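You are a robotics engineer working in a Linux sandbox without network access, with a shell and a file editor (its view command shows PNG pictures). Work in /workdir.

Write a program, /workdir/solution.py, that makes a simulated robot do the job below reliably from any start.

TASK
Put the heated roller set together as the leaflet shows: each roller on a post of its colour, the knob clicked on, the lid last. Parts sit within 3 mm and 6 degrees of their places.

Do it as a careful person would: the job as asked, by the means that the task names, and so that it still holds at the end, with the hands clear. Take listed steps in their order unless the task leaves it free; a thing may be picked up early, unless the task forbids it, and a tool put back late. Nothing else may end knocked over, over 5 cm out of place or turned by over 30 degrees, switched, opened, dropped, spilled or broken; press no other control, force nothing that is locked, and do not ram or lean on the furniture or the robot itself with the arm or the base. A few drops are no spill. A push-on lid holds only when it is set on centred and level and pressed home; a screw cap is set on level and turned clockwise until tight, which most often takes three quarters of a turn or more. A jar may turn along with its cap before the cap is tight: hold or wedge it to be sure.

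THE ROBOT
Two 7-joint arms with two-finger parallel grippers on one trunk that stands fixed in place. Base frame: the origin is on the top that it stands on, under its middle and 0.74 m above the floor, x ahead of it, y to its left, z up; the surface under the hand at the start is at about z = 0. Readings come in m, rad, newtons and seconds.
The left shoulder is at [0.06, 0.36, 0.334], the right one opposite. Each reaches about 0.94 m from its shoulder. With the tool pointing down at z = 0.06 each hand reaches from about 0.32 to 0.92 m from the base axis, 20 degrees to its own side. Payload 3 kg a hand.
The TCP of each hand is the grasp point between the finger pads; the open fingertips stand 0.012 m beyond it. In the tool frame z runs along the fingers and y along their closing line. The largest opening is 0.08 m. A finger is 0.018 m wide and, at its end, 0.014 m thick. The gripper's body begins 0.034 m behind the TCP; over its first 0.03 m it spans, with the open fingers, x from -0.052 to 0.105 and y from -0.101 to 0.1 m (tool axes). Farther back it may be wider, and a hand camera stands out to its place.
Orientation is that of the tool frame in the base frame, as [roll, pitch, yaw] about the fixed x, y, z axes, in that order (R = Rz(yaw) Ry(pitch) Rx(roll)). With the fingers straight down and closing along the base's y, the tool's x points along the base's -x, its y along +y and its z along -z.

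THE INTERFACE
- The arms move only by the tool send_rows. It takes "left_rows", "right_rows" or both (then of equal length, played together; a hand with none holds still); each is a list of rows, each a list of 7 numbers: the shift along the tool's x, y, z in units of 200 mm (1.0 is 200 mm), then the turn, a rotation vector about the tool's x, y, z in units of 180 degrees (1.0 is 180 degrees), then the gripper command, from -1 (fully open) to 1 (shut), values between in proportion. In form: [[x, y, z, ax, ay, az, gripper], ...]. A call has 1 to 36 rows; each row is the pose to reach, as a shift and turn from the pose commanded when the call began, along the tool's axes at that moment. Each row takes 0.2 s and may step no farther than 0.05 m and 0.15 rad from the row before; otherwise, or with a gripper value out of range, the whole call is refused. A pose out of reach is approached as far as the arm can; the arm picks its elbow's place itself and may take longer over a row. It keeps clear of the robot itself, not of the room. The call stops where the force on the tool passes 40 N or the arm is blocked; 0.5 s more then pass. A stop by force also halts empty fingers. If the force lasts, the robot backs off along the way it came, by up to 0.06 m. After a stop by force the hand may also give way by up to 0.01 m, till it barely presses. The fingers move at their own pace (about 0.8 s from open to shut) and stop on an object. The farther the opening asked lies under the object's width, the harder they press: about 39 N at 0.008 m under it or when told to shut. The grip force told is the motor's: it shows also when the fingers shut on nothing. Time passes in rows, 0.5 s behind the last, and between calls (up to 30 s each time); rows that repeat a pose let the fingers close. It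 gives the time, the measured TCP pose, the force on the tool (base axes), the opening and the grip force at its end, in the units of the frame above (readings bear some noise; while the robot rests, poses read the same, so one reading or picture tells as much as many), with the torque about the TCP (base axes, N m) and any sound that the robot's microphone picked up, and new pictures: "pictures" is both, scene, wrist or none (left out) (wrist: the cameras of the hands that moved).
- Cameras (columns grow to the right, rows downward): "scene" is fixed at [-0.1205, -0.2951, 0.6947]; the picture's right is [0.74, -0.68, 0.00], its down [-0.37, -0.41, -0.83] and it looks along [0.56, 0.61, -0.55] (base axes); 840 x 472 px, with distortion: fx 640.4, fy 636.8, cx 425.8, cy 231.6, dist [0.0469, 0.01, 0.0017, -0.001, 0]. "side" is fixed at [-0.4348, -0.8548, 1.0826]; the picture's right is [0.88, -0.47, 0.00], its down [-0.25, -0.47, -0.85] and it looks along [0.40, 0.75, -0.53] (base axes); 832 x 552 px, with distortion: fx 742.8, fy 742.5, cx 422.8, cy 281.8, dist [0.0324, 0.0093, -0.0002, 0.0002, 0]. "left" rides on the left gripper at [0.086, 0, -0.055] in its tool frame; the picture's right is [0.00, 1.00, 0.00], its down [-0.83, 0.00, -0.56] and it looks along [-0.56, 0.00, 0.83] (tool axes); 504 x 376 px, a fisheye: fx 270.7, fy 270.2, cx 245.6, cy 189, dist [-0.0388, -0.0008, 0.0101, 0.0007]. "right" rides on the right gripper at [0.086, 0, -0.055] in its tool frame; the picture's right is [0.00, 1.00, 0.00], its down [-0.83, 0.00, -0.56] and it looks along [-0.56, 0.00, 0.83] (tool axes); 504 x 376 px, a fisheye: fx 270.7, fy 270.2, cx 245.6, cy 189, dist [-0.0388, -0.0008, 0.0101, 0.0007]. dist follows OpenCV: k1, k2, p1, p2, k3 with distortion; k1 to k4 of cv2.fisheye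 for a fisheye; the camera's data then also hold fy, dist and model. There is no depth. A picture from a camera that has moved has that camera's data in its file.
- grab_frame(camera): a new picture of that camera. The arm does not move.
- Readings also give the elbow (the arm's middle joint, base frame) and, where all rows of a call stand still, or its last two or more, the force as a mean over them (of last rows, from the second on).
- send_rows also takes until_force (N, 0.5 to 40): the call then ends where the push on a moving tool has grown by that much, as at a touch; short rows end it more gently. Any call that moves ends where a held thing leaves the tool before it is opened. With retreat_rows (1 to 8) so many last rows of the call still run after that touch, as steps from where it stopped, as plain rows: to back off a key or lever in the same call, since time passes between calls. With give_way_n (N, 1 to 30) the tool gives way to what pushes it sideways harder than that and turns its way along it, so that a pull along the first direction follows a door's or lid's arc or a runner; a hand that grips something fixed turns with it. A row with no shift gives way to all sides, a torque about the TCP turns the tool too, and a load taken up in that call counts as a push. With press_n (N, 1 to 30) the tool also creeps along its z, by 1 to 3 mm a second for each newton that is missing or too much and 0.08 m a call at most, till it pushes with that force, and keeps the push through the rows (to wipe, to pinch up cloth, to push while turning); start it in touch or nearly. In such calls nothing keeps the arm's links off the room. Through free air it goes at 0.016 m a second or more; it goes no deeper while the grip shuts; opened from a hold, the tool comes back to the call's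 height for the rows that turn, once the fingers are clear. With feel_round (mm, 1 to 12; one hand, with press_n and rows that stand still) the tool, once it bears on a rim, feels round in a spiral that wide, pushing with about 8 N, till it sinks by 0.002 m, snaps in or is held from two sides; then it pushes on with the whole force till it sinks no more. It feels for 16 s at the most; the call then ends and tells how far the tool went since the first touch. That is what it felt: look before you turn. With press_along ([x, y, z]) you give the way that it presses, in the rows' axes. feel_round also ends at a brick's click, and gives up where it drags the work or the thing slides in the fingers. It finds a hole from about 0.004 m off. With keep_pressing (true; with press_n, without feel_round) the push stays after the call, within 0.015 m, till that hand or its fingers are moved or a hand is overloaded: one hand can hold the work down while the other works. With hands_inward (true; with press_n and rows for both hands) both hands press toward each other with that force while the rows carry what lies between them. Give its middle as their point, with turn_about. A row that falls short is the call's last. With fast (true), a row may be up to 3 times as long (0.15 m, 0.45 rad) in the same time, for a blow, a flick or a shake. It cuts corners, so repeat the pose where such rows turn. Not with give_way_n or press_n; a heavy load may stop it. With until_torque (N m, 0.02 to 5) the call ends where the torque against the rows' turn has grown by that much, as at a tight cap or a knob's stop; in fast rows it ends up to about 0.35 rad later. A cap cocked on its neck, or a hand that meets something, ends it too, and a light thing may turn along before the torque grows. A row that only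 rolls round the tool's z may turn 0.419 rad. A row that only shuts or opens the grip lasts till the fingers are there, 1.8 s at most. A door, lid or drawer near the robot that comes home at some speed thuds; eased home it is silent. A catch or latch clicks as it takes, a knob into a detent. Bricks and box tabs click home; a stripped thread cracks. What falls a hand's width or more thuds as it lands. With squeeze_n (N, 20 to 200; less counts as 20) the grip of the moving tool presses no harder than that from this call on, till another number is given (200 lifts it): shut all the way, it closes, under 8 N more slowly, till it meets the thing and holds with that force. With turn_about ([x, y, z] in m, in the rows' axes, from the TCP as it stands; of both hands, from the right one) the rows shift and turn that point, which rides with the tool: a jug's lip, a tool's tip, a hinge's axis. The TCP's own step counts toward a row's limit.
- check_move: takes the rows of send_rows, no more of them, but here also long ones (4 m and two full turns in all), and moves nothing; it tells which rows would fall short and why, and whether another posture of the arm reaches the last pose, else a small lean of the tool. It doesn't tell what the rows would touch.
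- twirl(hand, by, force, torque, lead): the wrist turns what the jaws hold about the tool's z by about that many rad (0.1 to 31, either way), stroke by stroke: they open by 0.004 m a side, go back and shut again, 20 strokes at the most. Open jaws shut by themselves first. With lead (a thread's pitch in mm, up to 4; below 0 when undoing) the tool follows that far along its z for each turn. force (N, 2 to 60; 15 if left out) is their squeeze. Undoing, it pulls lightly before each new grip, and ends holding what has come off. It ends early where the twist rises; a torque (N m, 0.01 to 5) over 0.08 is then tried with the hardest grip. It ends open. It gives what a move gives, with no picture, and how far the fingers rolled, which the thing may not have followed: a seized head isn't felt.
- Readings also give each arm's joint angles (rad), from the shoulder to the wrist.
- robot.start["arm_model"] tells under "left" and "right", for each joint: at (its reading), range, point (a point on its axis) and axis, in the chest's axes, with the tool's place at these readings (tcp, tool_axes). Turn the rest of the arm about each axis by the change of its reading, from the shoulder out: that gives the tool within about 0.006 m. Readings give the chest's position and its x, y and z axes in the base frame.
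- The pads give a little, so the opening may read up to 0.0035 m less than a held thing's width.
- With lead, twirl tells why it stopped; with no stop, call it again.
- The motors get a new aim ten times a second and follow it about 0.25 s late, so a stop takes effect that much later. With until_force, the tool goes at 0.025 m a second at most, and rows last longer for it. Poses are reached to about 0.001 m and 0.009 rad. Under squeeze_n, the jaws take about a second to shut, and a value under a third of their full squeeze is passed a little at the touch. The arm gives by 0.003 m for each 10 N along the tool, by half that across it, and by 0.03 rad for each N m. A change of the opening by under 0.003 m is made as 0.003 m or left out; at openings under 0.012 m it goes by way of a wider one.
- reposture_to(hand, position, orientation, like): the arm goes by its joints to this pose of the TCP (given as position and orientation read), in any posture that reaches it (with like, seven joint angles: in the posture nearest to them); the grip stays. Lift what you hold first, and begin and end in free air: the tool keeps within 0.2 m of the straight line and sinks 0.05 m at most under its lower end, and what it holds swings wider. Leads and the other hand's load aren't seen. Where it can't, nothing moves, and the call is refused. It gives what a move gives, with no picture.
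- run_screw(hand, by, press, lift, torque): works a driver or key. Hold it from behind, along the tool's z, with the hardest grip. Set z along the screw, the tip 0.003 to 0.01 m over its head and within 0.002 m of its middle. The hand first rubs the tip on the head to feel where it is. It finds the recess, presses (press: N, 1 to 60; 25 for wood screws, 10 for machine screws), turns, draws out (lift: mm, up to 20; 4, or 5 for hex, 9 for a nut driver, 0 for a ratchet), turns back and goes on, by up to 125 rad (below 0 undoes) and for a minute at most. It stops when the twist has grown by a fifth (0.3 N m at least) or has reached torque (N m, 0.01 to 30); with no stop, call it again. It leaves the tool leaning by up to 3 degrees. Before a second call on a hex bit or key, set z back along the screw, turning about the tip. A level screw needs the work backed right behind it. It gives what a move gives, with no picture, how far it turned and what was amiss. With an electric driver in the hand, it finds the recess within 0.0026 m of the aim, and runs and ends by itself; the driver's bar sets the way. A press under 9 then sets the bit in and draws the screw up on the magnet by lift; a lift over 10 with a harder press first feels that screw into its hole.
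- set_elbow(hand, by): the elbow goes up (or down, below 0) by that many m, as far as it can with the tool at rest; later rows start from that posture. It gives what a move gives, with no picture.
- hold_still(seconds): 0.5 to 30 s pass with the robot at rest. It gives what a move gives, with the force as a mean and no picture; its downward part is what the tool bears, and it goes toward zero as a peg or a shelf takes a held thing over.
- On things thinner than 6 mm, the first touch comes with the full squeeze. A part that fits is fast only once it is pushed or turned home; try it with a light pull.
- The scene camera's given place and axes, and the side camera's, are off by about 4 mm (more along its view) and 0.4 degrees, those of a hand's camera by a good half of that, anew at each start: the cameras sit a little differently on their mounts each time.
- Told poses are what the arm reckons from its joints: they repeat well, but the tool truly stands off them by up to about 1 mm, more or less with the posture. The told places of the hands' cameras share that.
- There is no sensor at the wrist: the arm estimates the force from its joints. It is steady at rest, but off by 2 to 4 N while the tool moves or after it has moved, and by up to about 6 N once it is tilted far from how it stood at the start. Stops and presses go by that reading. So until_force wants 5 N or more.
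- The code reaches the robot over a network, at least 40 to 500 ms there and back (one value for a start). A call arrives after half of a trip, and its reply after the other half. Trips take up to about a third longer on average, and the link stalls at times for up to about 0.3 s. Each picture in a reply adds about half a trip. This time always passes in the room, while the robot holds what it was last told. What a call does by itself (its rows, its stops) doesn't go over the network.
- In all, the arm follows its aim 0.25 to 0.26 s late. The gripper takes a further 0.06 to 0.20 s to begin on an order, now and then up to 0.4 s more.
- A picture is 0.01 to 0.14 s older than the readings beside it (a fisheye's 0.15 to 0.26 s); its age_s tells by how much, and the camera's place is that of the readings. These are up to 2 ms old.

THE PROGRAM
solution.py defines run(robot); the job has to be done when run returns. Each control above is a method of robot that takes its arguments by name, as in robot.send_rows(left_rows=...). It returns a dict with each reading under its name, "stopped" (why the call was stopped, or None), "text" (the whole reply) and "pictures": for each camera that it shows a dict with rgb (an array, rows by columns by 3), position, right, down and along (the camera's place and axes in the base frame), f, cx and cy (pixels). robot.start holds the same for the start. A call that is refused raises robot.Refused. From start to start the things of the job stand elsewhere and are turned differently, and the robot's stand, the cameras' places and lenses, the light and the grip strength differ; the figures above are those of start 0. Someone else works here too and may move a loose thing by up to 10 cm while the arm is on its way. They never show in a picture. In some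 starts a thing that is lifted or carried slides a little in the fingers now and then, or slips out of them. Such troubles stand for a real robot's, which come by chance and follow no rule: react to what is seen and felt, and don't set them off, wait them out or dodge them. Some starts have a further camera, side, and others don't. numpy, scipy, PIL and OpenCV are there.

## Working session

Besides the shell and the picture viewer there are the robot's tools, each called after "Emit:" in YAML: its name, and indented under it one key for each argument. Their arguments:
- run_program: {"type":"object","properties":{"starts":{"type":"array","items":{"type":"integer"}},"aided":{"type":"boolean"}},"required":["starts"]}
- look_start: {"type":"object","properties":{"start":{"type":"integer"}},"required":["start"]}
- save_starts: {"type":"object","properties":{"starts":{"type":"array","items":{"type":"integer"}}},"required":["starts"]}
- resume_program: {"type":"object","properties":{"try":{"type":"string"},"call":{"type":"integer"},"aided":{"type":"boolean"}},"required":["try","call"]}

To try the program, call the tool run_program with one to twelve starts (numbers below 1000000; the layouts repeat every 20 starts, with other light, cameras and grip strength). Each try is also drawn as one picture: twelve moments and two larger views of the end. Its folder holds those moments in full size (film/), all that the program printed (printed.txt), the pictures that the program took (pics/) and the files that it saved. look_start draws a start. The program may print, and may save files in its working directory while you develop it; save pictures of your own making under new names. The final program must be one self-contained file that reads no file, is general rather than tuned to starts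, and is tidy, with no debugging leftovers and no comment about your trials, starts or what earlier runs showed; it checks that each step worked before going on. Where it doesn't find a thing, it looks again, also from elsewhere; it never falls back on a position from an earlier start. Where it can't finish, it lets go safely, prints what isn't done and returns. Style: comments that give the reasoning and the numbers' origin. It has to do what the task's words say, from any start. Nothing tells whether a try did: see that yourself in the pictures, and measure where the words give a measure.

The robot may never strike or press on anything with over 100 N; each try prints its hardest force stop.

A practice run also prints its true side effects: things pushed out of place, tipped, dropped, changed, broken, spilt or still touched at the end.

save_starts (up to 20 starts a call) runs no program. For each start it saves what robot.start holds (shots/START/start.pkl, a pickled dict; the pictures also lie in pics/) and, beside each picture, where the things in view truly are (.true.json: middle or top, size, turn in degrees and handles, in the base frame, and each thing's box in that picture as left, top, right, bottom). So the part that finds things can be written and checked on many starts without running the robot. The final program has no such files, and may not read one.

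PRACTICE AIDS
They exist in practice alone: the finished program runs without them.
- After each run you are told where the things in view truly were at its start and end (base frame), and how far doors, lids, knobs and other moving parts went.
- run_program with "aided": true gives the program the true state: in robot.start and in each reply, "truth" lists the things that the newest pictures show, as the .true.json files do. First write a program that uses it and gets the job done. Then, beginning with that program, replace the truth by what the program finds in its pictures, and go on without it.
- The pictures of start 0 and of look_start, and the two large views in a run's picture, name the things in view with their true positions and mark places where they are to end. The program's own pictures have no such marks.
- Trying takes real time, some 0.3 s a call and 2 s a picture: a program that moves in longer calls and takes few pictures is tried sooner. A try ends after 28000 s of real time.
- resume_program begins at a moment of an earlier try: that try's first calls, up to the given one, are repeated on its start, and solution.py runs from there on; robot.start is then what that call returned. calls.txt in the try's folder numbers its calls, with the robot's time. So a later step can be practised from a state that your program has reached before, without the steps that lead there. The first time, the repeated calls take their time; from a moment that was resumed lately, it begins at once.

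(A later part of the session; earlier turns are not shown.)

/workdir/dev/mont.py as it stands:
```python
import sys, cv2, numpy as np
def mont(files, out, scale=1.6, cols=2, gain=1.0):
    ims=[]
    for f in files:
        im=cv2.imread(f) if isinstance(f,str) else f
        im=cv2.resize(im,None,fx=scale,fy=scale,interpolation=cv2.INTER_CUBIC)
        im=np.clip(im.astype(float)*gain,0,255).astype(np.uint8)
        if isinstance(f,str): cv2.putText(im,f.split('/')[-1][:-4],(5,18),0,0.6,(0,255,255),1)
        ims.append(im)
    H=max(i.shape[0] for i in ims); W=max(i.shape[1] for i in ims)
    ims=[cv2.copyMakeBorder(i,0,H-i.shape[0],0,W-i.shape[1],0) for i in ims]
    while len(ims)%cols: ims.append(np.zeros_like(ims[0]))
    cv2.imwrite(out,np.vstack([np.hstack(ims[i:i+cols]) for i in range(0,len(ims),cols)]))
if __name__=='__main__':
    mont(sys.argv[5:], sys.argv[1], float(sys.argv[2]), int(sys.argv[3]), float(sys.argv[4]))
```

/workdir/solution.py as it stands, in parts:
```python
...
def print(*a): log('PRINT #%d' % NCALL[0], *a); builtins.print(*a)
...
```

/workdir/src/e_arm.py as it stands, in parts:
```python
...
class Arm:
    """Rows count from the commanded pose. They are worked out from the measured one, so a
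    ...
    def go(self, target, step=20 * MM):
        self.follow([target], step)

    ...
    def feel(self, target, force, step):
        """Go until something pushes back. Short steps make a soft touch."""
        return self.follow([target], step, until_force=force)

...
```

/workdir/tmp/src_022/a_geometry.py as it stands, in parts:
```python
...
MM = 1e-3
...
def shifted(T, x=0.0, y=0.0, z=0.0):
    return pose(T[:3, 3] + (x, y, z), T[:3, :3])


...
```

View /workdir/runs/027_start4011/film.png

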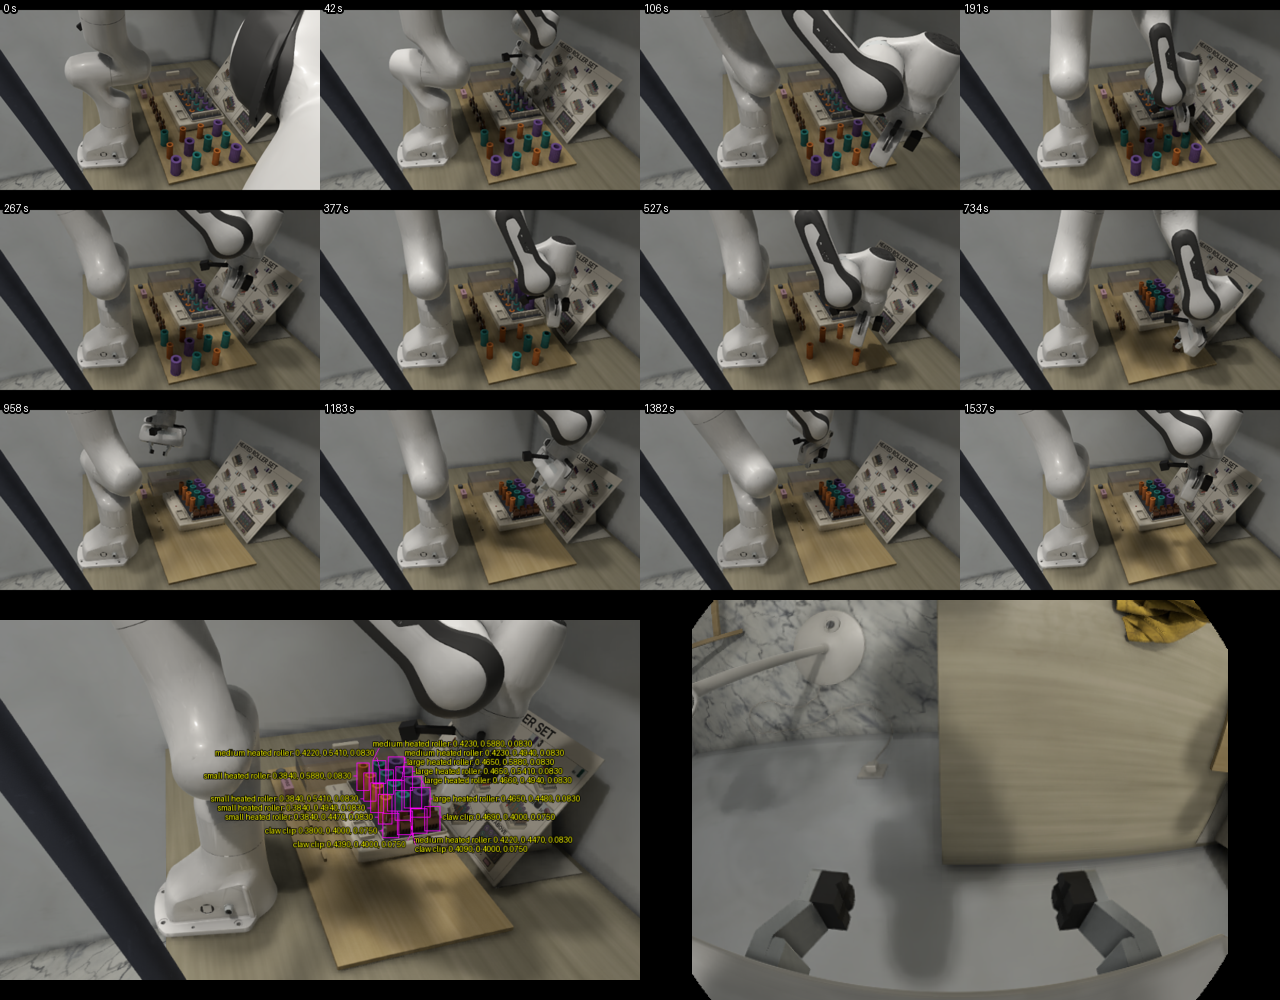

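```bash
cd /workdir; sed -n '577,588p;624,632p;681,690p;756,764p;978,992p' runs/027_start4011/log.txt | cut -c1-220; grep -n -E "^ *(385|386|409|410)\b" runs/027_start4011/calls.txt | cut -c1-400; grep -h -A8 "^MOVE.*knob" runs/027_start4012/log.txt runs/022_start37/log.txt | cut -c1-200
```

```text
MOVE #379 knob [220. 766.  19.] yaw 61 lean -5 -> [328. 575.  60.] yaw -0 lean -5 final cost 0.6 w26 tcp [-0. -0. 17.] 1.6s
  #381 t908 n1 [379.8 399.6 141. ] err [ 0.  -0.2 -0.3] w24.2 F [-0.4  2.8  0.2] q [-0.1  2.9 -0.   0.6 -0.1]   
  #382 t913 n22 [221.  766.2 142.6] err [1.  0.8 1.3] w24.2 F [-0.2  2.2  0.6] q [-0.6  2.7  0.1  0.4 -0.2]   
  #383 t914 n2 [220.9 766.2 102.7] err [ 0.9  0.8 -0.1] w36.1 F [-0.4  0.2  0.4] q [-0.5  2.7  0.3  0.3 -0.4]   
  #384 t916 n1 [220.6 765.3 102.7] err [-0.3 -0.9  0. ] w36.1 F [-1.2  1.1  0.8] q [-0.5  2.7  0.3  0.3 -0.3] {'pictures': 'wrist'}  
    fit knob 0.94 85 at [220.4 765.2  11.1] by [ 0.2 -0.5 -0.   0.   0.  -0. ]
    fit tin 1.05 89 at [220.3 679.9  11.1] by [ 0.9 -0.4 -0.1 -0.  -0.1 -3. ]
  #385 t917 n1 [220.5 765.3 102.6] err [ 0.3  0.5 -0.1] w36.1 F [-1.1  1.1  0.8] q [-0.5  2.7  0.3  0.3 -0.3]   
  #386 t920 n15 [220.5 765.5  50.8] err [ 0.3  0.7 22.7] w36.1 F [-2.8  0.3  0.1] q [-0.3  2.6  0.6  0.1 -0.6] {'until_force': 8} STOP 
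PRINT #386 Setback: the hand met something beside the knob
  #388 t923 n5 [220.2 764.8 141.9] err [-0.3 -0.7  0.3] w36.1 F [-0.4  0.9  0.3] q [-0.6  2.7  0.   0.4 -0.2]   
  #389 t928 n24 [396.7 236.9 262.2] err [-1.6  0.   2.2] w36.1 F [0.1 0.6 1.4] q [ 0.1  2.6 -0.   1.1 -0.2]   
MOVE #404 knob [220. 766.  19.] yaw 31 lean 0 -> [328. 575.  60.] yaw -0 lean -0 final cost 0.6 w26 tcp [ 0.  0. 21.] 1.5s
  #406 t962 n12 [220.5 766.3 130.9] err [0.5 0.8 0.8] w50.1 F [-3.  -0.8  0.5] q [-0.6  2.6  0.1  0.5 -0.7]   
  #407 t963 n2 [220.7 764.9 101.6] err [ 0.7 -0.6 -0.4] w36.1 F [-1.4  2.1 -0.5] q [-0.6  2.6  0.2  0.4 -0.8]   
  #408 t964 n1 [220.8 764.8 101.9] err [ 0.1 -0.1  0.3] w36.1 F [-1.3  1.8 -0.2] q [-0.6  2.6  0.2  0.4 -0.8] {'pictures': 'wrist'}  
    fit knob 0.95 83 at [220.9 765.   11.1] by [ 0.9 -0.5  0.   0.   0.  -0. ]
  #409 t965 n1 [220.6 764.9 101.8] err [-0.3 -0.1 -0.1] w36.1 F [0.1 2.1 0.3] q [-0.6  2.6  0.3  0.4 -0.8]   
  #410 t969 n14 [220.6 765.5  49.8] err [-0.3  0.5 17.7] w36.1 F [-1.4  2.   0.5] q [-0.4  2.6  0.5  0.3 -1. ] {'until_force': 8} STOP 
PRINT #410 Setback: the hand met something beside the knob
  #412 t971 n5 [220.4 765.4 141.8] err [-0.2 -0.1  0. ] w36.1 F [-1.7  0.7  0.7] q [-0.6  2.6  0.   0.5 -0.7]   
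MOVE #440 knob [220. 765.  19.] yaw 91 lean -0 -> [328. 575.  60.] yaw -0 lean -0 final cost 0.7 w26 tcp [ 0.  0. 21.] 1.5s
  #442 t1037 n24 [440.7 572.8 172.3] err [-2.   1.1 -1.7] w50.1 F [-0.2  1.5 -1.1] q [-0.3  2.6  0.   0.7  0.2]   
  #443 t1041 n12 [219.6 764.3 140.8] err [-0.6 -1.  -0.1] w50.1 F [-1.   3.5  1.5] q [-0.6  2.6  0.   0.5  0.4]   
  #444 t1042 n2 [220.4 765.8 102.3] err [0.2 0.5 0.3] w36.1 F [-0.7  0.1  2. ] q [-0.5  2.6  0.2  0.4  0.2]   
  #445 t1043 n1 [220.6 765.6 102.2] err [ 0.2 -0.2 -0.1] w36.1 F [-1.3 -0.2  1.5] q [-0.5  2.6  0.2  0.4  0.2] {'pictures': 'wrist'}  
    fit knob 1.03 83 at [220.3 765.1  11.1] by [ 0.  -0.2 -0.   0.   0.  -0.1]
  #446 t1044 n1 [220.5 765.6 102.3] err [0.2 0.5 0.1] w36.1 F [0.  1.1 1.6] q [-0.5  2.6  0.2  0.4  0.3]   
  #447 t1048 n15 [220.3 764.3  49.5] err [ 0.  -0.8 17.4] w36.1 F [ 0.9  1.7 -0.5] q [-0.4  2.6  0.5  0.3  0.1] {'until_force': 8} STOP 
PRINT #447 Setback: the hand met something beside the knob
  #449 t1050 n5 [220.4 764.6 142.4] err [0.1 0.3 0.7] w36.1 F [ 1.4  2.5 -2.1] q [-0.6  2.6  0.   0.5  0.4]   
MOVE #494 knob [220. 765.  19.] yaw 1 lean 0 -> [328. 575.  60.] yaw -0 lean -0 final cost 0.8 w26 tcp [ 0.  0. 21.] 1.4s
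  #496 t1154 n10 [219.7 764.6 128.1] err [-0.8 -0.4 -0.3] w50.1 F [-0.2  0.8  1. ] q [-0.8  2.6  0.2  0.5 -1.3]   
  #497 t1156 n2 [220.7 764.9 102.1] err [ 0.2 -0.1  0.1] w36.1 F [-0.4  1.1  2.1] q [-0.7  2.6  0.3  0.4 -1.4]   
  #498 t1157 n1 [220.9 764.8 102.3] err [ 0.2 -0.1  0.2] w36.1 F [-0.2  0.9  2. ] q [-0.7  2.6  0.3  0.4 -1.4] {'pictures': 'wrist'}  
    fit knob 0.86 83 at [220.6 765.   11.2] by [ 0.2 -0.   0.   0.   0.  -0.4]
  #499 t1158 n1 [220.9 764.7 102.3] err [ 0.3 -0.3  0. ] w36.1 F [-0.9 -0.7  1.1] q [-0.7  2.6  0.3  0.4 -1.4]   
  #500 t1162 n15 [221.4 765.5  38.5] err [0.8 0.5 6.3] w36.1 F [ 1.3  1.8 -0.1] q [-0.4  2.5  0.6  0.3 -1.6] {'until_force': 8} STOP 
PRINT #500 Setback: the hand met something beside the knob
  #502 t1165 n6 [221.1 765.2 141.8] err [-0.3 -0.3  0.1] w36.1 F [ 1.   1.2 -0.7] q [-0.8  2.6  0.1  0.5 -1.2]   
MOVE #653 knob [220. 765.  19.] yaw 136 lean -0 -> [328. 575.  60.] yaw -0 lean -0 final cost 1.2 w26 tcp [ 0.  0. 21.] 1.4s
  CHECK  13: joint 7 at its end (1 is at the shoulder); short by 0.002 m and 0.559 rad; another posture of the arm rea
  #656 t1502 n23 [398.7 237.2 260. ] err [0.4 0.3 0. ] w50.1 F [-0.4  0.4  0.1] q [ 0.1  2.6 -0.   1.1 -0.2]   
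  REPOSTURE [0.223, -0.33, 0.15, 2.578, -0.017, 1.145, -0.243]
  #659 t1509 n24 [378.9 618.  181.1] err [-0.3 -0.1 -0.2] w50.1 F [-1.3  1.   0.8] q [-0.3  2.6  0.   0.7  0.7]   
  #660 t1513 n12 [220.5 765.4 142.2] err [0.1 0.4 0.3] w50.1 F [1.9 2.1 0. ] q [-0.5  2.6  0.   0.5  1.1]   
  #661 t1514 n3 [221.2 765.1 101.6] err [ 0.8  0.1 -0.4] w36.1 F [-1.2  1.8  1.5] q [-0.5  2.6  0.2  0.4  1. ]   
  #662 t1515 n1 [221.2 765.  101.8] err [ 0.  -0.1  0.2] w36.1 F [-1.   1.8  1.5] q [-0.5  2.6  0.2  0.4  1. ] {'pictures': 'wrist'}  
    fit knob 0.86 83 at [220.  765.1  11.3] by [-0.4  0.1  0.   0.   0.  -0. ]
  #663 t1516 n1 [220.1 765.  101.7] err [ 0.1 -0.1 -0.1] w36.1 F [ 0.6  1.  -0.4] q [-0.5  2.6  0.2  0.4  1. ]   
  #664 t1520 n14 [219.8 765.4  49.3] err [-0.2  0.3 17. ] w36.1 F [-1.5  1.   0.6] q [-0.3  2.6  0.4  0.3  0.9] {'until_force': 8} STOP 
PRINT #664 Setback: the hand met something beside the knob
  #666 t1522 n5 [219.7 764.8 142. ] err [-0.1 -0.6  0.1] w36.1 F [-2.4  0.1 -0.1] q [-0.6  2.6  0.   0.5  1.1]   
  #667 t1528 n24 [440.  423.7 221.1] err [0.  0.1 0.5] w36.1 F [-1.7  1.7 -1.8] q [-0.1  2.6  0.   0.9  0.2]   
  #668 t1532 n13 [398.7 236.6 259.8] err [ 0.4 -0.3 -0.2] w36.1 F [ 0.  2. -1.] q [ 0.1  2.6 -0.   1.1 -0.2]   
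385:385 916.8 s send_rows
386:386 920.2 s send_rows
409:409 965.4 s send_rows
410:410 968.8 s send_rows
MOVE #368 knob [221. 765.  20.] yaw -2 lean -10 -> [328. 575.  61.] yaw -0 lean -10 final cost 4.3 w26 tcp [-1.  0. 21.] 1.5s
  #370 t785 n22 [219.6 765.6 141.7] err [ 0.1  0.1 -0.4] w24.0 F [-0.5  0.6  0.6] q [-0.7  2.6  0.4  0.5 -1.6]   
  #371 t786 n2 [219.1 764.6 102.8] err [-0.4 -0.9 -0.6] w36.0 F [-0.8 -0.2  0.7] q [-0.6  2.6  0.7  0.4 -1.8]   
  #372 t787 n1 [219.3 764.7 102.5] err [ 0.2  0.1 -0.3] w36.0 F [-1.3  0.   0.3] q [-0.6  2.6  0.7  0.4 -1.8] {'pictures': 'wrist'}  
    fit knob 0.93 87 at [220.6 764.8  12.2] by [-0.3 -0.6 -0.   0.  -0.  -0.1]
    fit tin 1.05 86 at [220.4 679.7  12.2] by [ 0.3 -0.1 -0.1  0.  -0.  -1.9]
  #373 t788 n1 [219.3 764.8 102.5] err [ 0.1 -0.  -0. ] w36.0 F [-1.  -0.1 -0.2] q [-0.6  2.6  0.7  0.4 -1.8]   
  #374 t792 n14 [219.8 765.8  33.4] err [0.6 1.  0.4] w36.0 F [-3.8  0.8  0.1] q [-0.4  2.5  1.1  0.4 -2.2] {'until_force': 8}  
  #375 t793 n1 [219.7 765.8  33.5] err [-0.1  0.   0.1] w24.6 F [-3.7  0.9  0.5] q [-0.4  2.5  1.1  0.4 -2.2]   
--
MOVE #336 knob [220. 765.  21.] yaw -3 lean -15 -> [328. 575.  61.] yaw -30 lean -15 final cost 3.4 w26 tcp [-2.  0. 21.] 1.4s
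  #338 t670 n1 [379.2 400.6 142.7] err [0.4 0.7 0.1] w24.0 F [ 0.7 -0.4 -1. ]   
  #339 t675 n22 [215.9 763.9 141.5] err [-1.9 -1.2 -1.1] w24.0 F [ 3.1 -0.9  0.8]   
  #340 t676 n2 [217.8 765.3 103.7] err [ 0.   0.2 -0.2] w36.0 F [ 1.8 -0.6  1.6]   
  #341 t677 n1 [218.6 765.  103.6] err [ 0.8 -0.3 -0.1] w36.0 F [ 1.  -0.6  3.1] {'pictures': 'wrist'}  
    fit knob 0.88 87 at [220.4 765.3  13.1] by [ 0.5  0.3 -0.   0.  -0.  -0.3]
    fit tin 1.05 87 at [220.  680.1  13.2] by [ 0.7 -0.1  0.   0.   0.  -1.1]
  #342 t678 n1 [217.8 766.3 103.5] err [-0.5  0.8 -0.1] w36.0 F [ 2.1 -0.1  1.2]   
  #343 t681 n14 [217.8 765.   34.4] err [-0.5 -0.5  0.6] w36.0 F [ 1.6 -0.2  2.3] {'until_force': 8}  
```

```bash
cd /workdir; cat src/a_geometry.py src/e_arm.py > solution.py; cat >> solution.py <<'E'

def run(robot):
    np.set_printoptions(precision=2, suppress=True, linewidth=200)
    arm = Arm(robot, 'left'); arm.opening = .036
    top = arm.tool.copy()
    goal = shifted(top, z=0.0281 - top[2, 3])
    print(arm.feel(goal, 8, 5 * MM)); print(arm.reply['text'][:900])
    robot.grab_frame(camera='scene')
    arm.go(top)
    for z in np.arange(.07, .027, -.004):
        s = arm.feel(shifted(top, z=z - top[2, 3]), 15, 2 * MM)
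        r = arm.reply
        print(s, arm.tool[:3, 3] * 1000, np.array(r['left_contact_force']), np.array(r['left_joint angles']), np.array(r['left_elbow']), r['stopped'])
    robot.grab_frame(camera='scene')
    arm.go(top)
E
grep -n "STOP" runs/027_start4011/log.txt | awk '{print}' | cut -c1-170 | tail -32; cat runs/027_start4011/printed.txt | tail -5
```

```text
118:  #66 t210 n32 [465.  587.9 108.9] err [0.3 0.2 3.9] w33.8 F [-0.6  2.9  0.9] q [-0.3  2.5  0.1  0.4  0.2] {'until_force': 6} STOP 
144:  #82 t248 n32 [465.2 540.9 108.7] err [1.  0.7 3.8] w35.2 F [-1.7  0.7  1.8] q [-0.2  2.6  0.1  0.4  0.3] {'until_force': 6} STOP 
215:  #119 t328 n32 [465.8 493.1 112.6] err [0.2 0.  3.5] w33.8 F [-0.5  2.3  1.6] q [-0.2  2.5 -0.4  0.7 -0.7] {'until_force': 6} STOP 
241:  #135 t366 n32 [465.  447.2 111.4] err [-0.1 -0.   5.8] w34.3 F [-1.3  2.7  0. ] q [-0.1  2.5 -0.6  0.7 -0.7] {'until_force': 6} STOP 
266:  #151 t403 n33 [421.8 587.6 108.4] err [ 0.3 -0.2  4.7] w29.0 F [1.1 1.  1.7] q [-0.3  2.7  0.1  0.4 -0.1] {'until_force': 6} STOP 
292:  #167 t441 n33 [421.8 540.9 108.8] err [ 0.3 -0.4  4.6] w28.8 F [-0.1  0.7  0.1] q [-0.2  2.7  0.1  0.5  0.3] {'until_force': 6} STOP 
317:  #183 t479 n33 [421.6 493.6 108.9] err [-0.2 -0.3  4.7] w29.2 F [-1.1  0.9  1.2] q [-0.1  2.7  0.1  0.5  0.4] {'until_force': 6} STOP 
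342:  #199 t514 n34 [426.8 444.6 111. ] err [0.  0.4 6.9] w29.0 F [-0.4  1.5  2.2] q [ 0.   2.4 -0.4  1.1 -0.3] {'until_force': 6} STOP 
365:  #215 t553 n32 [383.7 587.9 108.9] err [0.6 0.2 3.5] w23.2 F [0.5 1.8 0.4] q [-0.2  2.7 -0.   0.5 -0.3] {'until_force': 6} STOP 
388:  #231 t588 n31 [386.7 541.6 118.6] err [ 0.5  0.5 10.3] w22.8 F [0.  3.6 1.1] q [-0.2  2.7 -0.1  0.7 -0.2] {'until_force': 6} STOP 
411:  #248 t625 n32 [385.5 494.3 109. ] err [0.5 0.4 2.2] w22.8 F [-0.9 -1.3  3.2] q [-0.1  2.6 -0.2  0.9 -0.2] {'until_force': 6} STOP 
431:  #264 t660 n32 [386.1 446.9 108.7] err [0.3 0.1 2.5] w23.2 F [-1.7  0.3  0.7] q [-0.1  2.6 -0.1  1.  -0.1] {'until_force': 6} STOP 
454:  #280 t694 n17 [470.5 399.3 108.5] err [ 0.4  0.1 11. ] w18.2 F [-0.7  0.4  0. ] q [-0.   2.5 -0.   0.8 -0.1] {'until_force': 6} STOP 
475:  #296 t734 n14 [400.9 235.7  57.1] err [-0.  -0.2 16.7] w18.2 F [-2.   1.2  1.3] q [ 0.1  2.5 -0.1  0.9  0. ] {'until_force': 6} STOP 
496:  #313 t765 n17 [439.1 399.9  98. ] err [ 0.3 -0.   4.5] w18.2 F [0.3 0.9 1.6] q [-0.   2.7 -0.   0.5 -0.1] {'until_force': 6} STOP 
514:  #328 t799 n14 [400.5 236.2  56.7] err [-0.2  0.2 16.7] w18.2 F [-0.6  1.7  1.2] q [ 0.1  2.3 -0.1  1.1  0. ] {'until_force': 6} STOP 
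535:  #345 t830 n18 [410.1 400.2 102.2] err [ 0.2 -0.1  5.4] w18.2 F [-1.3 -1.   0.4] q [-0.1  2.9 -0.   0.3 -0.1] {'until_force': 6} STOP 
551:  #359 t866 n14 [438.6  85.   48.3] err [ 0.5 -0.3  4.7] w18.2 F [-0.9  0.4  2.3] q [ 0.2  1.6 -0.1  1.7  0.1] {'until_force': 6} STOP 
572:  #376 t900 n18 [379.2 399.9  98.4] err [-0.9 -0.2  5.9] w18.2 F [-1.6  0.7  1.4] q [-0.1  2.9 -0.   0.4 -0.1] {'until_force': 6} STOP 
585:  #386 t920 n15 [220.5 765.5  50.8] err [ 0.3  0.7 22.7] w36.1 F [-2.8  0.3  0.1] q [-0.3  2.6  0.6  0.1 -0.6] {'until_force': 8} STOP 
630:  #410 t969 n14 [220.6 765.5  49.8] err [-0.3  0.5 17.7] w36.1 F [-1.4  2.   0.5] q [-0.4  2.6  0.5  0.3 -1. ] {'until_force': 8} STOP 
688:  #447 t1048 n15 [220.3 764.3  49.5] err [ 0.  -0.8 17.4] w36.1 F [ 0.9  1.7 -0.5] q [-0.4  2.6  0.5  0.3  0.1] {'until_force': 8} STOP 
762:  #500 t1162 n15 [221.4 765.5  38.5] err [0.8 0.5 6.3] w36.1 F [ 1.3  1.8 -0.1] q [-0.4  2.5  0.6  0.3 -1.6] {'until_force': 8} STOP 
836:  #553 t1279 n15 [219.8 766.1  49.7] err [-0.4  0.9 17.5] w36.1 F [-1.3  2.1  2.1] q [-0.4  2.6  0.5  0.3  0.3] {'until_force': 8} STOP 
910:  #606 t1392 n14 [221.1 764.7  39. ] err [ 0.3 -0.1  6.8] w36.1 F [-1.7  1.   0.8] q [-0.4  2.5  0.6  0.3 -1.9] {'until_force': 8} STOP 
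988:  #664 t1520 n14 [219.8 765.4  49.3] err [-0.2  0.3 17. ] w36.1 F [-1.5  1.   0.6] q [-0.3  2.6  0.4  0.3  0.9] {'until_force': 8} STOP 
Setback: the hand met something beside the knob
Setback: the hand met something beside the knob
Setback: the hand met something beside the knob
Setback: the hand met something beside the knob
Not done: knob, tin, lid
```

Emit:
resume_program:
  try: "027_start4011"
  call: 385

```text
start 4011: the program crashed; ended at 917 s after 0 calls; force stops 0; side effects: none; picture: runs/028_start4011/film.png
truly, at the start (base frame, m): large heated roller middle [0.225, 0.182, 0.043], turned -90.0 degrees; large heated roller middle [0.297, 0.251, 0.043], turned -90.0 degrees; large heated roller middle [0.441, 0.32, 0.043], turned -90.0 degrees; large heated roller middle [0.441, 0.182, 0.043], turned -90.0 degrees; medium heated roller middle [0.225, 0.32, 0.043], turned -90.0 degrees; medium heated roller middle [0.297, 0.182, 0.043], turned -90.0 degrees; medium heated roller middle [0.369, 0.251, 0.043], turned -90.0 degrees; medium heated roller middle [0.441, 0.251, 0.043], turned -90.0 degrees; small heated roller middle [0.225, 0.251, 0.043], turned -90.0 degrees; small heated roller middle [0.297, 0.32, 0.043], turned -90.0 degrees; small heated roller middle [0.369, 0.32, 0.043], turned -90.0 degrees; small heated roller middle [0.369, 0.182, 0.043], turned -90.0 degrees; claw clip middle [0.24, 0.59, 0.035], turned -90.0 degrees; claw clip middle [0.24, 0.53, 0.035], turned -90.0 degrees; claw clip middle [0.24, 0.47, 0.035], turned -90.0 degrees; claw clip middle [0.24, 0.41, 0.035], turned -90.0 degrees
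truly, at the end (base frame, m): large heated roller middle [0.465, 0.448, 0.083], turned -98.0 degrees; large heated roller middle [0.466, 0.494, 0.083], turned -116.0 degrees; large heated roller middle [0.465, 0.588, 0.083], turned -27.0 degrees; large heated roller middle [0.465, 0.541, 0.083], turned -7.0 degrees; medium heated roller middle [0.422, 0.447, 0.083], turned -88.0 degrees; medium heated roller middle [0.423, 0.494, 0.083], turned -2.0 degrees; medium heated roller middle [0.422, 0.541, 0.083], turned -21.0 degrees; medium heated roller middle [0.423, 0.588, 0.083], turned -35.0 degrees; small heated roller middle [0.384, 0.447, 0.083], turned -50.0 degrees; small heated roller middle [0.384, 0.494, 0.083], turned -78.0 degrees; small heated roller middle [0.384, 0.541, 0.083], turned -58.0 degrees; small heated roller middle [0.384, 0.588, 0.083], turned -38.0 degrees; claw clip middle [0.469, 0.4, 0.075], turned 180.0 degrees; claw clip middle [0.439, 0.4, 0.075], turned -180.0 degrees; claw clip middle [0.409, 0.4, 0.075], turned -180.0 degrees; claw clip middle [0.38, 0.4, 0.075], turned 180.0 degrees
Traceback (most recent call last):
  File "solution.py", line 235, in run
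    print(arm.feel(goal, 8, 5 * MM)); print(arm.reply['text'][:900])
          ~~~~~~~~^^^^^^^^^^^^^^^^^
  File "solution.py", line 198, in feel
    return self.follow([target], step, until_force=force)
           ~~~~~~~~~~~^^^^^^^^^^^^^^^^^^^^^^^^^^^^^^^^^^^
  File "solution.py", line 179, in follow
    steps = [(k, T) for k, ends in enumerate(zip([self.tool] + poses, poses)) for T in line(*ends, step)]
                                                                                       ^^^^
NameError: name 'line' is not defined. Did you mean: 'slice'?
```

```bash
cd /workdir; sed -n '/^def run(robot)/,$p' solution.py > tmp/probe1.py; cat src/[a-e]*.py tmp/probe1.py > solution.py
```

```text
(no output)
```

Emit:
resume_program:
  try: "027_start4011"
  call: 385

```text
start 4011: the program ran to its end; ended at 946 s after 16 calls; force stops 1, the hardest at 65 N; side effects: none; picture: runs/029_start4011/film.png
truly, at the start (base frame, m): large heated roller middle [0.225, 0.182, 0.043], turned -90.0 degrees; large heated roller middle [0.297, 0.251, 0.043], turned -90.0 degrees; large heated roller middle [0.441, 0.32, 0.043], turned -90.0 degrees; large heated roller middle [0.441, 0.182, 0.043], turned -90.0 degrees; medium heated roller middle [0.225, 0.32, 0.043], turned -90.0 degrees; medium heated roller middle [0.297, 0.182, 0.043], turned -90.0 degrees; medium heated roller middle [0.369, 0.251, 0.043], turned -90.0 degrees; medium heated roller middle [0.441, 0.251, 0.043], turned -90.0 degrees; small heated roller middle [0.225, 0.251, 0.043], turned -90.0 degrees; small heated roller middle [0.297, 0.32, 0.043], turned -90.0 degrees; small heated roller middle [0.369, 0.32, 0.043], turned -90.0 degrees; small heated roller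 middle [0.369, 0.182, 0.043], turned -90.0 degrees; claw clip middle [0.24, 0.59, 0.035], turned -90.0 degrees; claw clip middle [0.24, 0.53, 0.035], turned -90.0 degrees; claw clip middle [0.24, 0.47, 0.035], turned -90.0 degrees; claw clip middle [0.24, 0.41, 0.035], turned -90.0 degrees
truly, at the end (base frame, m): large heated roller middle [0.465, 0.448, 0.083], turned -98.0 degrees; large heated roller middle [0.466, 0.494, 0.083], turned -116.0 degrees; large heated roller middle [0.465, 0.588, 0.083], turned -27.0 degrees; large heated roller middle [0.465, 0.542, 0.083], turned -7.0 degrees; medium heated roller middle [0.422, 0.448, 0.083], turned -88.0 degrees; medium heated roller middle [0.423, 0.494, 0.083], turned -2.0 degrees; medium heated roller middle [0.422, 0.541, 0.083], turned -21.0 degrees; medium heated roller middle [0.423, 0.588, 0.083], turned -35.0 degrees; small heated roller middle [0.384, 0.447, 0.083], turned -50.0 degrees; small heated roller middle [0.384, 0.494, 0.083], turned -78.0 degrees; small heated roller middle [0.384, 0.541, 0.083], turned -58.0 degrees; small heated roller middle [0.384, 0.588, 0.083], turned -38.0 degrees; claw clip middle [0.469, 0.4, 0.075], turned 180.0 degrees; claw clip middle [0.439, 0.4, 0.075], turned -180.0 degrees; claw clip middle [0.409, 0.4, 0.075], turned -180.0 degrees; claw clip middle [0.38, 0.4, 0.075], turned 180.0 degrees
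0.0
left_joint angles: [-0.84, 0.33, -0.239, 2.608, 0.597, 0.143, -0.585]
left_elbow: [0.1641, 0.5061, 0.6069]
right_position: [0.4191, -0.3998, 0.3299]
right_orientation: [-3.141, 0.0, 3.14]
right_contact_force: [0.3, 0.4, -0.4]
right_ft_torque: [0.05, -0.13, 0.0]
right_width: 0.08
right_grasp_force: 0.1
right_joint angles: [0.194, -0.606, -0.281, 2.635, -0.178, 1.1, 0.042]
right_elbow: [-0.0482, -0.404, 0.6391]
left joints allow a turn about the tool's z of: [4.363, -3.142]
chest position: [0.0001, 0.0001, 0.3342]
chest axes: [[1.0, -0.0001, 0.0], [0.0001, 1.0, 0.0], [0.0, 0.0, 1.0]]
stops so far: 1, the hardest at 65 N
stopped in row 13 (left hand): the force on the tool passed it
False [221.  765.6  70.4] [0.  1.7 0. ] [-0.74  0.27 -0.36  2.63  0.49  0.2  -0.49] [0.16 0.49 0.62] None
False [220.7 765.6  65.2] [0.3 1.6 0.4] [-0.75  0.29 -0.34  2.62  0.51  0.18 -0.51] [0.16 0.49 0.61] None
False [221.1 765.6  62.6] [-0.5  2.5  1.5] [-0.78  0.29 -0.32  2.61  0.53  0.19 -0.53] [0.16 0.49 0.61] None
False [219.8 765.7  57.7] [-0.2  2.8  0.7] [-0.78  0.31 -0.3   2.62  0.55  0.17 -0.53] [0.16 0.5  0.61] None
False [221.2 765.3  53.7] [ 0.   1.1 -1.6] [-0.8   0.32 -0.28  2.61  0.56  0.16 -0.55] [0.17 0.5  0.61] None
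False [220.  765.3  50.5] [0.4 1.9 1.9] [-0.84  0.33 -0.25  2.6   0.59  0.15 -0.58] [0.16 0.51 0.61] None
False [220.4 765.5  50. ] [-1.2 -0.1  9.5] [-0.85  0.33 -0.24  2.6   0.6   0.16 -0.6 ] [0.16 0.51 0.61] None
True [220.6 765.5  48.9] [0.  1.  0.6] [-0.89  0.33 -0.2   2.6   0.62  0.17 -0.63] [0.16 0.51 0.61] stopped in row 5 (left hand): the force on the tool changed by as much as was asked; the commanded pose now lies on the row's line, as far along as the tool got
True [221.7 765.5  49.6] [ 0.3 -0.4  0.4] [-0.87  0.33 -0.22  2.6   0.61  0.16 -0.6 ] [0.16 0.51 0.61] stopped in row 5 (left hand): the force on the tool changed by as much as was asked; the commanded pose now lies on the row's line, as far along as the tool got
True [221.2 766.   49.8] [-4.8 -0.1 11.1] [-0.85  0.33 -0.24  2.6   0.58  0.17 -0.58] [0.16 0.51 0.61] stopped in row 4 (left hand): the force on the tool changed by as much as was asked; the commanded pose now lies on the row's line, as far along as the tool got
True [220.7 765.1  51.2] [-0.6  0.7  0.6] [-0.86  0.33 -0.23  2.6   0.58  0.17 -0.59] [0.16 0.51 0.61] stopped in row 4 (left hand): the force on the tool changed by as much as was asked; the commanded pose now lies on the row's line, as far along as the tool got
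```

```bash
cd /workdir; grep -n -E "PARTS|part lid" runs/027_start4011/log.txt | head -40; cat dev/looks.py; grep -h "part lid" runs/027_*/log.txt runs/022_*/log.txt | awk '{print $(NF-2), $(NF-1)}' | sort | uniq -c | sort -k2 | head -70 | column -c 200
```

```text
41:PARTS False 70.8s 11
75:PARTS True 54.4s 16
94:    part lid [201.3 -62.8  59.6] tilt 0 yaw 92 0.68 100 loose
180:PARTS True 1.6s 4
198:    part lid [200.9 -62.8  59.6] tilt 0 yaw 92 0.78 43 loose
604:PARTS True 1.7s 4
622:    part lid [201.  -63.2  59.6] tilt 0 yaw 92 0.74 43 loose
661:PARTS True 3.9s 8
680:    part lid [201.3 -63.5  59.6] tilt 0 yaw 92 0.65 100 loose
736:PARTS True 4.4s 13
755:    part lid [201.5 -63.7  59.6] tilt 0 yaw 92 0.63 100 loose
810:PARTS True 4.2s 13
829:    part lid [201.5 -63.5  59.6] tilt 0 yaw 92 0.64 100 loose
884:PARTS True 4.1s 13
903:    part lid [201.3 -63.4  59.5] tilt 0 yaw 91 0.64 100 loose
958:PARTS True 4.5s 13
977:    part lid [201.2 -63.5  59.5] tilt 0 yaw 91 0.65 100 loose
exec(open('/workdir/dev/off.py').read())
import pickle
def looks(run):
    out=[]
    with open('/workdir/runs/%s/looks.pkl'%run,'rb') as f:
        while True:
            try: out.append(pickle.load(f))
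            except EOFError: break
    return out
ALL={k.name:k for k in (PURPLE,TEAL,ORANGE,CLIP,KNOB,TIN,LID,BASE,LEAFLET,TAB)}
def scene(run,d):
    p=dict(d['pic']); p['rgb']=cv2.imdecode(np.frombuffer(p['png'],np.uint8),1)
    v=View(p,d['tool'],d['width'],d['mount']); v.raw=p['rgb']
    fixed=[Thing(ALL[n],T) for n,T in d['fixed']]; parts=[Thing(ALL[n],T) for n,T in d['parts']]
    part=None
    if d['load']:
        part=parts[d['load'][0]]; part.T=d['tool']@d['load'][1]
    return v,fixed,parts,part
def tw(T): return twist_of(T) * ([1000] * 3 + [1 / DEG] * 3)
def survey_views(run,k=11):
    V=[scene(run,d)[0] for d in looks(run)[:k]]
    for v in V: v.T=v.tool@CAMT
    b=Thing(BASE,Tz(.4,.495,.052))
    r=fit(b,V[:7],[],b.T,spread((5,5,3),(.1,.1,2)),(9,7,5,4,3,2,2),mount=spread((3,3,3),(.3,.3,.3)))
    for v in V: v.T=v.tool@inverse(V[0].tool)@V[0].T
    return V,b
def lean(T): return 'yaw %.0f lean %.0f' % (sum(bearings(T)) / DEG, np.arctan2(T[2, 0], -T[2, 2]) / DEG)
def show_move(m,t=0): print(m.part.kind.name,(m.part.centre*1000).round(),lean(m.ends[0]),'->',(moved(m.place,m.part.kind.centre)*1000).round(),lean(m.ends[1]),'final' if m.final else 'STAGE','%.1f'%m.cost,'w%.0f'%(m.width*1000),(m.grip[:3,3]*1000).round(),'%.1fs'%t)
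def scene_of(d):
    fixed=[Thing(ALL[n],T) for n,T in d['fixed']]
    sc=Scene(fixed[0]); sc.fixed=fixed; sc.parts=[Thing(ALL[n],T) for n,T in d['parts']]
    sc.spots=d['spots']; sc.board=sc.plank(d['board'].min(0)/MM,d['board'].max(0)/MM); sc.clicked=d['clicked']
    return scbash: column: command not found
```

```bash
cd /workdir; cat dev/off.py; cat tmp/t_det.py; cat tmp/v1.py; for r in runs/027_* runs/022_*; do echo $r $(grep -m1 "part lid" $r/log.txt) $(grep -m1 PARTS $r/log.txt); done
```

```text
# offline harness: loads the sources into this namespace
import json, glob, os, time, sys
SRC=''.join(open(f).read() for f in sorted(glob.glob('/workdir/src/*.py')))
exec(compile(SRC,'solution.py','exec'))
np.set_printoptions(precision=2,suppress=True,linewidth=160)
CAMT=pose([.086,0,-.055],Rotation.from_matrix(np.array([[0,1,0],[-.8274,0,-.5617],[-.5617,0,.8274]]).T).as_matrix())
KINDS=dict(purple=PURPLE,teal=TEAL,orange=ORANGE,clip=CLIP,knob=KNOB,tin=TIN,lid=LID)
def loadview(run,n,width=.08,mount=None):
    f='/workdir/runs/%s/pics/%03d_left.png'%(run,n)
    d=json.load(open(f[:-4]+'.json')); d['rgb']=cv2.imread(f)[...,::-1].copy()
    told=pose(d['position'],Rotation.from_matrix(np.array([d[n] for n in ('right','down','along')]).T).as_matrix())
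    v=View(d,told@inverse(CAMT),width,CAMT if mount is None else mount); v.raw=d['rgb']
    return v
def picnums(run): return [int(os.path.basename(f)[:3]) for f in sorted(glob.glob('/workdir/runs/%s/pics/*_left.png'%run))]
def overlay(v,things,others=(),s=3,gain=1.4,crop=None,reach=3,size=None):
    raw=getattr(v,'raw',v.rgb)
    im=np.clip(cv2.resize(raw[...,::-1].astype(np.float32),None,fx=s,fy=s,interpolation=cv2.INTER_CUBIC)*gain,0,255).astype(np.uint8)
    for t in things:
        P,G,o=v.edges(t,[x for x in list(things)+list(others) if x is not t],reach)
        for u,e in zip((v.project(P)+.5)*s-.5,o):
            cv2.circle(im,(int(round(u[0])),int(round(u[1]))),1,(0,255,0) if abs(e)<1.3 else (0,0,255) if np.isnan(e) else (0,255,255),-1)
    if crop is not None:
        u=((v.project(np.array(crop))+.5)*s).astype(int); h=size or 60*s
        im=cv2.copyMakeBorder(im,h,h,h,h,0); u=np.clip(u,0,[im.shape[1]-2*h,im.shape[0]-2*h]); im=im[u[1]:u[1]+2*h,u[0]:u[0]+2*h]
    return im
sys.path.insert(0,'/workdir/dev')
from mont import mont
def Tz(x,y,z,yaw=0): return pose((x,y,z),turn(z=yaw*DEG))
def truth_layout():
    L=[]
    for c,ps in dict(purple=[(.441,.32),(.441,.182),(.297,.251),(.225,.182)],teal=[(.369,.251),(.441,.251),(.297,.182),(.225,.32)],orange=[(.369,.32),(.369,.182),(.297,.32),(.225,.251)]).items():
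        L+=[Thing(KINDS[c],Tz(*p,.012)) for p in ps]
    L+=[Thing(KINDS['clip'],Tz(.24,y,.012,90)) for y in (.41,.47,.53,.59)]
    L+=[Thing(KINDS['knob'],Tz(.22,.765,.012)),Thing(KINDS['tin'],Tz(.22,.68,.012)),Thing(KINDS['lid'],Tz(.385,.727,.012))]
    return L
def calib(run):
    V=[loadview(run,n) for n in picnums(run)[1:9]]
    b=Thing(BASE,Tz(.4,.495,.052)); L=truth_layout()
    r=fit(b,V,L,b.T,[.01,.01,.002,.002,.002,.05],(7,5,4,3,2,2),mount=[.003]*3+[.005]*3)
    return V,b,L,inverse(V[0].tool)@V[0].T,r
exec(open('/workdir/dev/looks.py').read())
L=truth_layout()
def report(sc):
    out=[]
    for p in sc.parts:
        q=min((q for q in L if q.kind is p.kind),key=lambda q:length(q.centre-p.centre))
        off=min((twist_of(inverse(q.T)@p.T@w) for w in p.kind.twins),key=lambda v:length(v[3:]))
        e=length(q.centre-p.centre)*1000; a=length(off[3:5] if p.kind.round else off[3:])/DEG
        if e>2.5 or a>4: out.append('%s off %.1f mm %.0f deg %s'%(p.kind.name,e,a,(p.centre*1000).round()))
    return out,[k.name for k in KINDS.values() if sc.missing(k)]
for run in sys.argv[1:]:
    V,b=survey_views(run)
    sc=Scene(b); t=time.time(); ok=sc.update(V,SURE); t=time.time()-t
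    print(run,ok,'%.0fs'%t,*report(sc)); sc.lay_out(V)
    t=time.time(); ok=sc.update(V[:4],SURE); t=time.time()-t
    print('   again',ok,'%.0fs'%t,*report(sc),flush=True)
exec(open('/workdir/dev/looks.py').read())
run='022_start39'; L=looks(run)
ims=[]
for d in L:
    if d['n']<428 or d['n']>840: continue
    v,fixed,parts,held=scene(run,d)
    tin=[p for p in parts if p.kind is TIN]
    if d['stage']=='survey' and d['n'] not in range(429,445): continue
    c=tin[0].centre if tin and d['stage']!='survey' else np.array([.481,.057,.013])
    if not v.shows(c[None])[0]: continue
    im=overlay(v,[],s=3,crop=c,size=150,gain=1.5)
    cv2.putText(im,'%d %s'%(d['n'],d['stage']),(4,16),0,.55,(255,255,255),1); ims.append(im)
while len(ims)%5: ims.append(ims[0]*0)
cv2.imwrite('tmp/a.png',np.vstack([np.hstack(ims[k:k+5]) for k in range(0,len(ims),5)]))
runs/027_start1001 part lid [385.3 727.1 58.5] tilt 0 yaw 0 1.02 288 loose PARTS False 45.8s 11
runs/027_start1002 part lid [385.4 726.9 58.4] tilt 0 yaw 0 0.98 210 loose PARTS True 37.6s 11
runs/027_start1003 part lid [385.6 726.6 59.4] tilt 0 yaw 0 0.91 209 loose PARTS True 37.4s 11
runs/027_start1004 part lid [385.1 727. 59.2] tilt 0 yaw 0 0.97 214 loose PARTS True 36.5s 11
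runs/027_start2005 part lid [385. 726.9 58.8] tilt 0 yaw -0 0.93 216 loose PARTS True 37.6s 11
runs/027_start2006 part lid [385.3 727.1 58.8] tilt 0 yaw -0 0.97 222 loose PARTS True 37.8s 11
runs/027_start2007 part lid [384.8 727.2 58.5] tilt 0 yaw 0 0.89 229 loose PARTS True 38.4s 11
runs/027_start3008 part lid [385.1 726.7 58.6] tilt 0 yaw 0 0.99 282 loose PARTS False 43.9s 11
runs/027_start3009 part lid [384.7 727.3 59.1] tilt 0 yaw -0 1.12 243 loose PARTS False 112.4s 11
runs/027_start3010 part lid [385.6 726.7 59.2] tilt 0 yaw 0 0.94 215 loose PARTS True 37.0s 11
runs/027_start4011 part lid [201.3 -62.8 59.6] tilt 0 yaw 92 0.68 100 loose PARTS False 70.8s 11
runs/027_start4012 part lid [385.8 727.1 58.4] tilt 0 yaw 0 0.96 226 loose PARTS True 37.9s 11
runs/022_start36 part lid [385.5 727.2 58.9] tilt 0 yaw -0 0.89 215 loose PARTS True 36.8s 11
runs/022_start37 part lid [385.1 726.8 59.4] tilt 0 yaw -0 0.88 216 loose PARTS True 37.0s 11
runs/022_start38 part lid [385.2 728.1 59. ] tilt 0 yaw 0 1.00 218 loose PARTS True 36.8s 11
runs/022_start39 part lid [384.9 728.6 58.1] tilt 0 yaw 0 1.11 275 loose PARTS False 44.6s 11
runs/022_start40 part lid [384.7 728. 58.5] tilt 0 yaw 0 0.85 215 loose PARTS True 37.3s 11
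runs/022_start41 part lid [385. 727.3 59.1] tilt 0 yaw 0 0.89 224 loose PARTS True 37.8s 11
runs/022_start42 part lid [385.2 727.3 58.3] tilt 0 yaw 0 0.94 212 loose PARTS True 36.7s 11
runs/022_start43 part lid [384.6 727.1 58.9] tilt 0 yaw 0 1.03 214 loose PARTS True 37.7s 11
runs/022_start44 part lid [384.5 727.2 58.2] tilt 0 yaw 0 0.93 216 loose PARTS True 37.2s 11
runs/022_start45 part lid [384.4 727.2 58.4] tilt 0 yaw -0 0.92 221 loose PARTS True 37.6s 11
```

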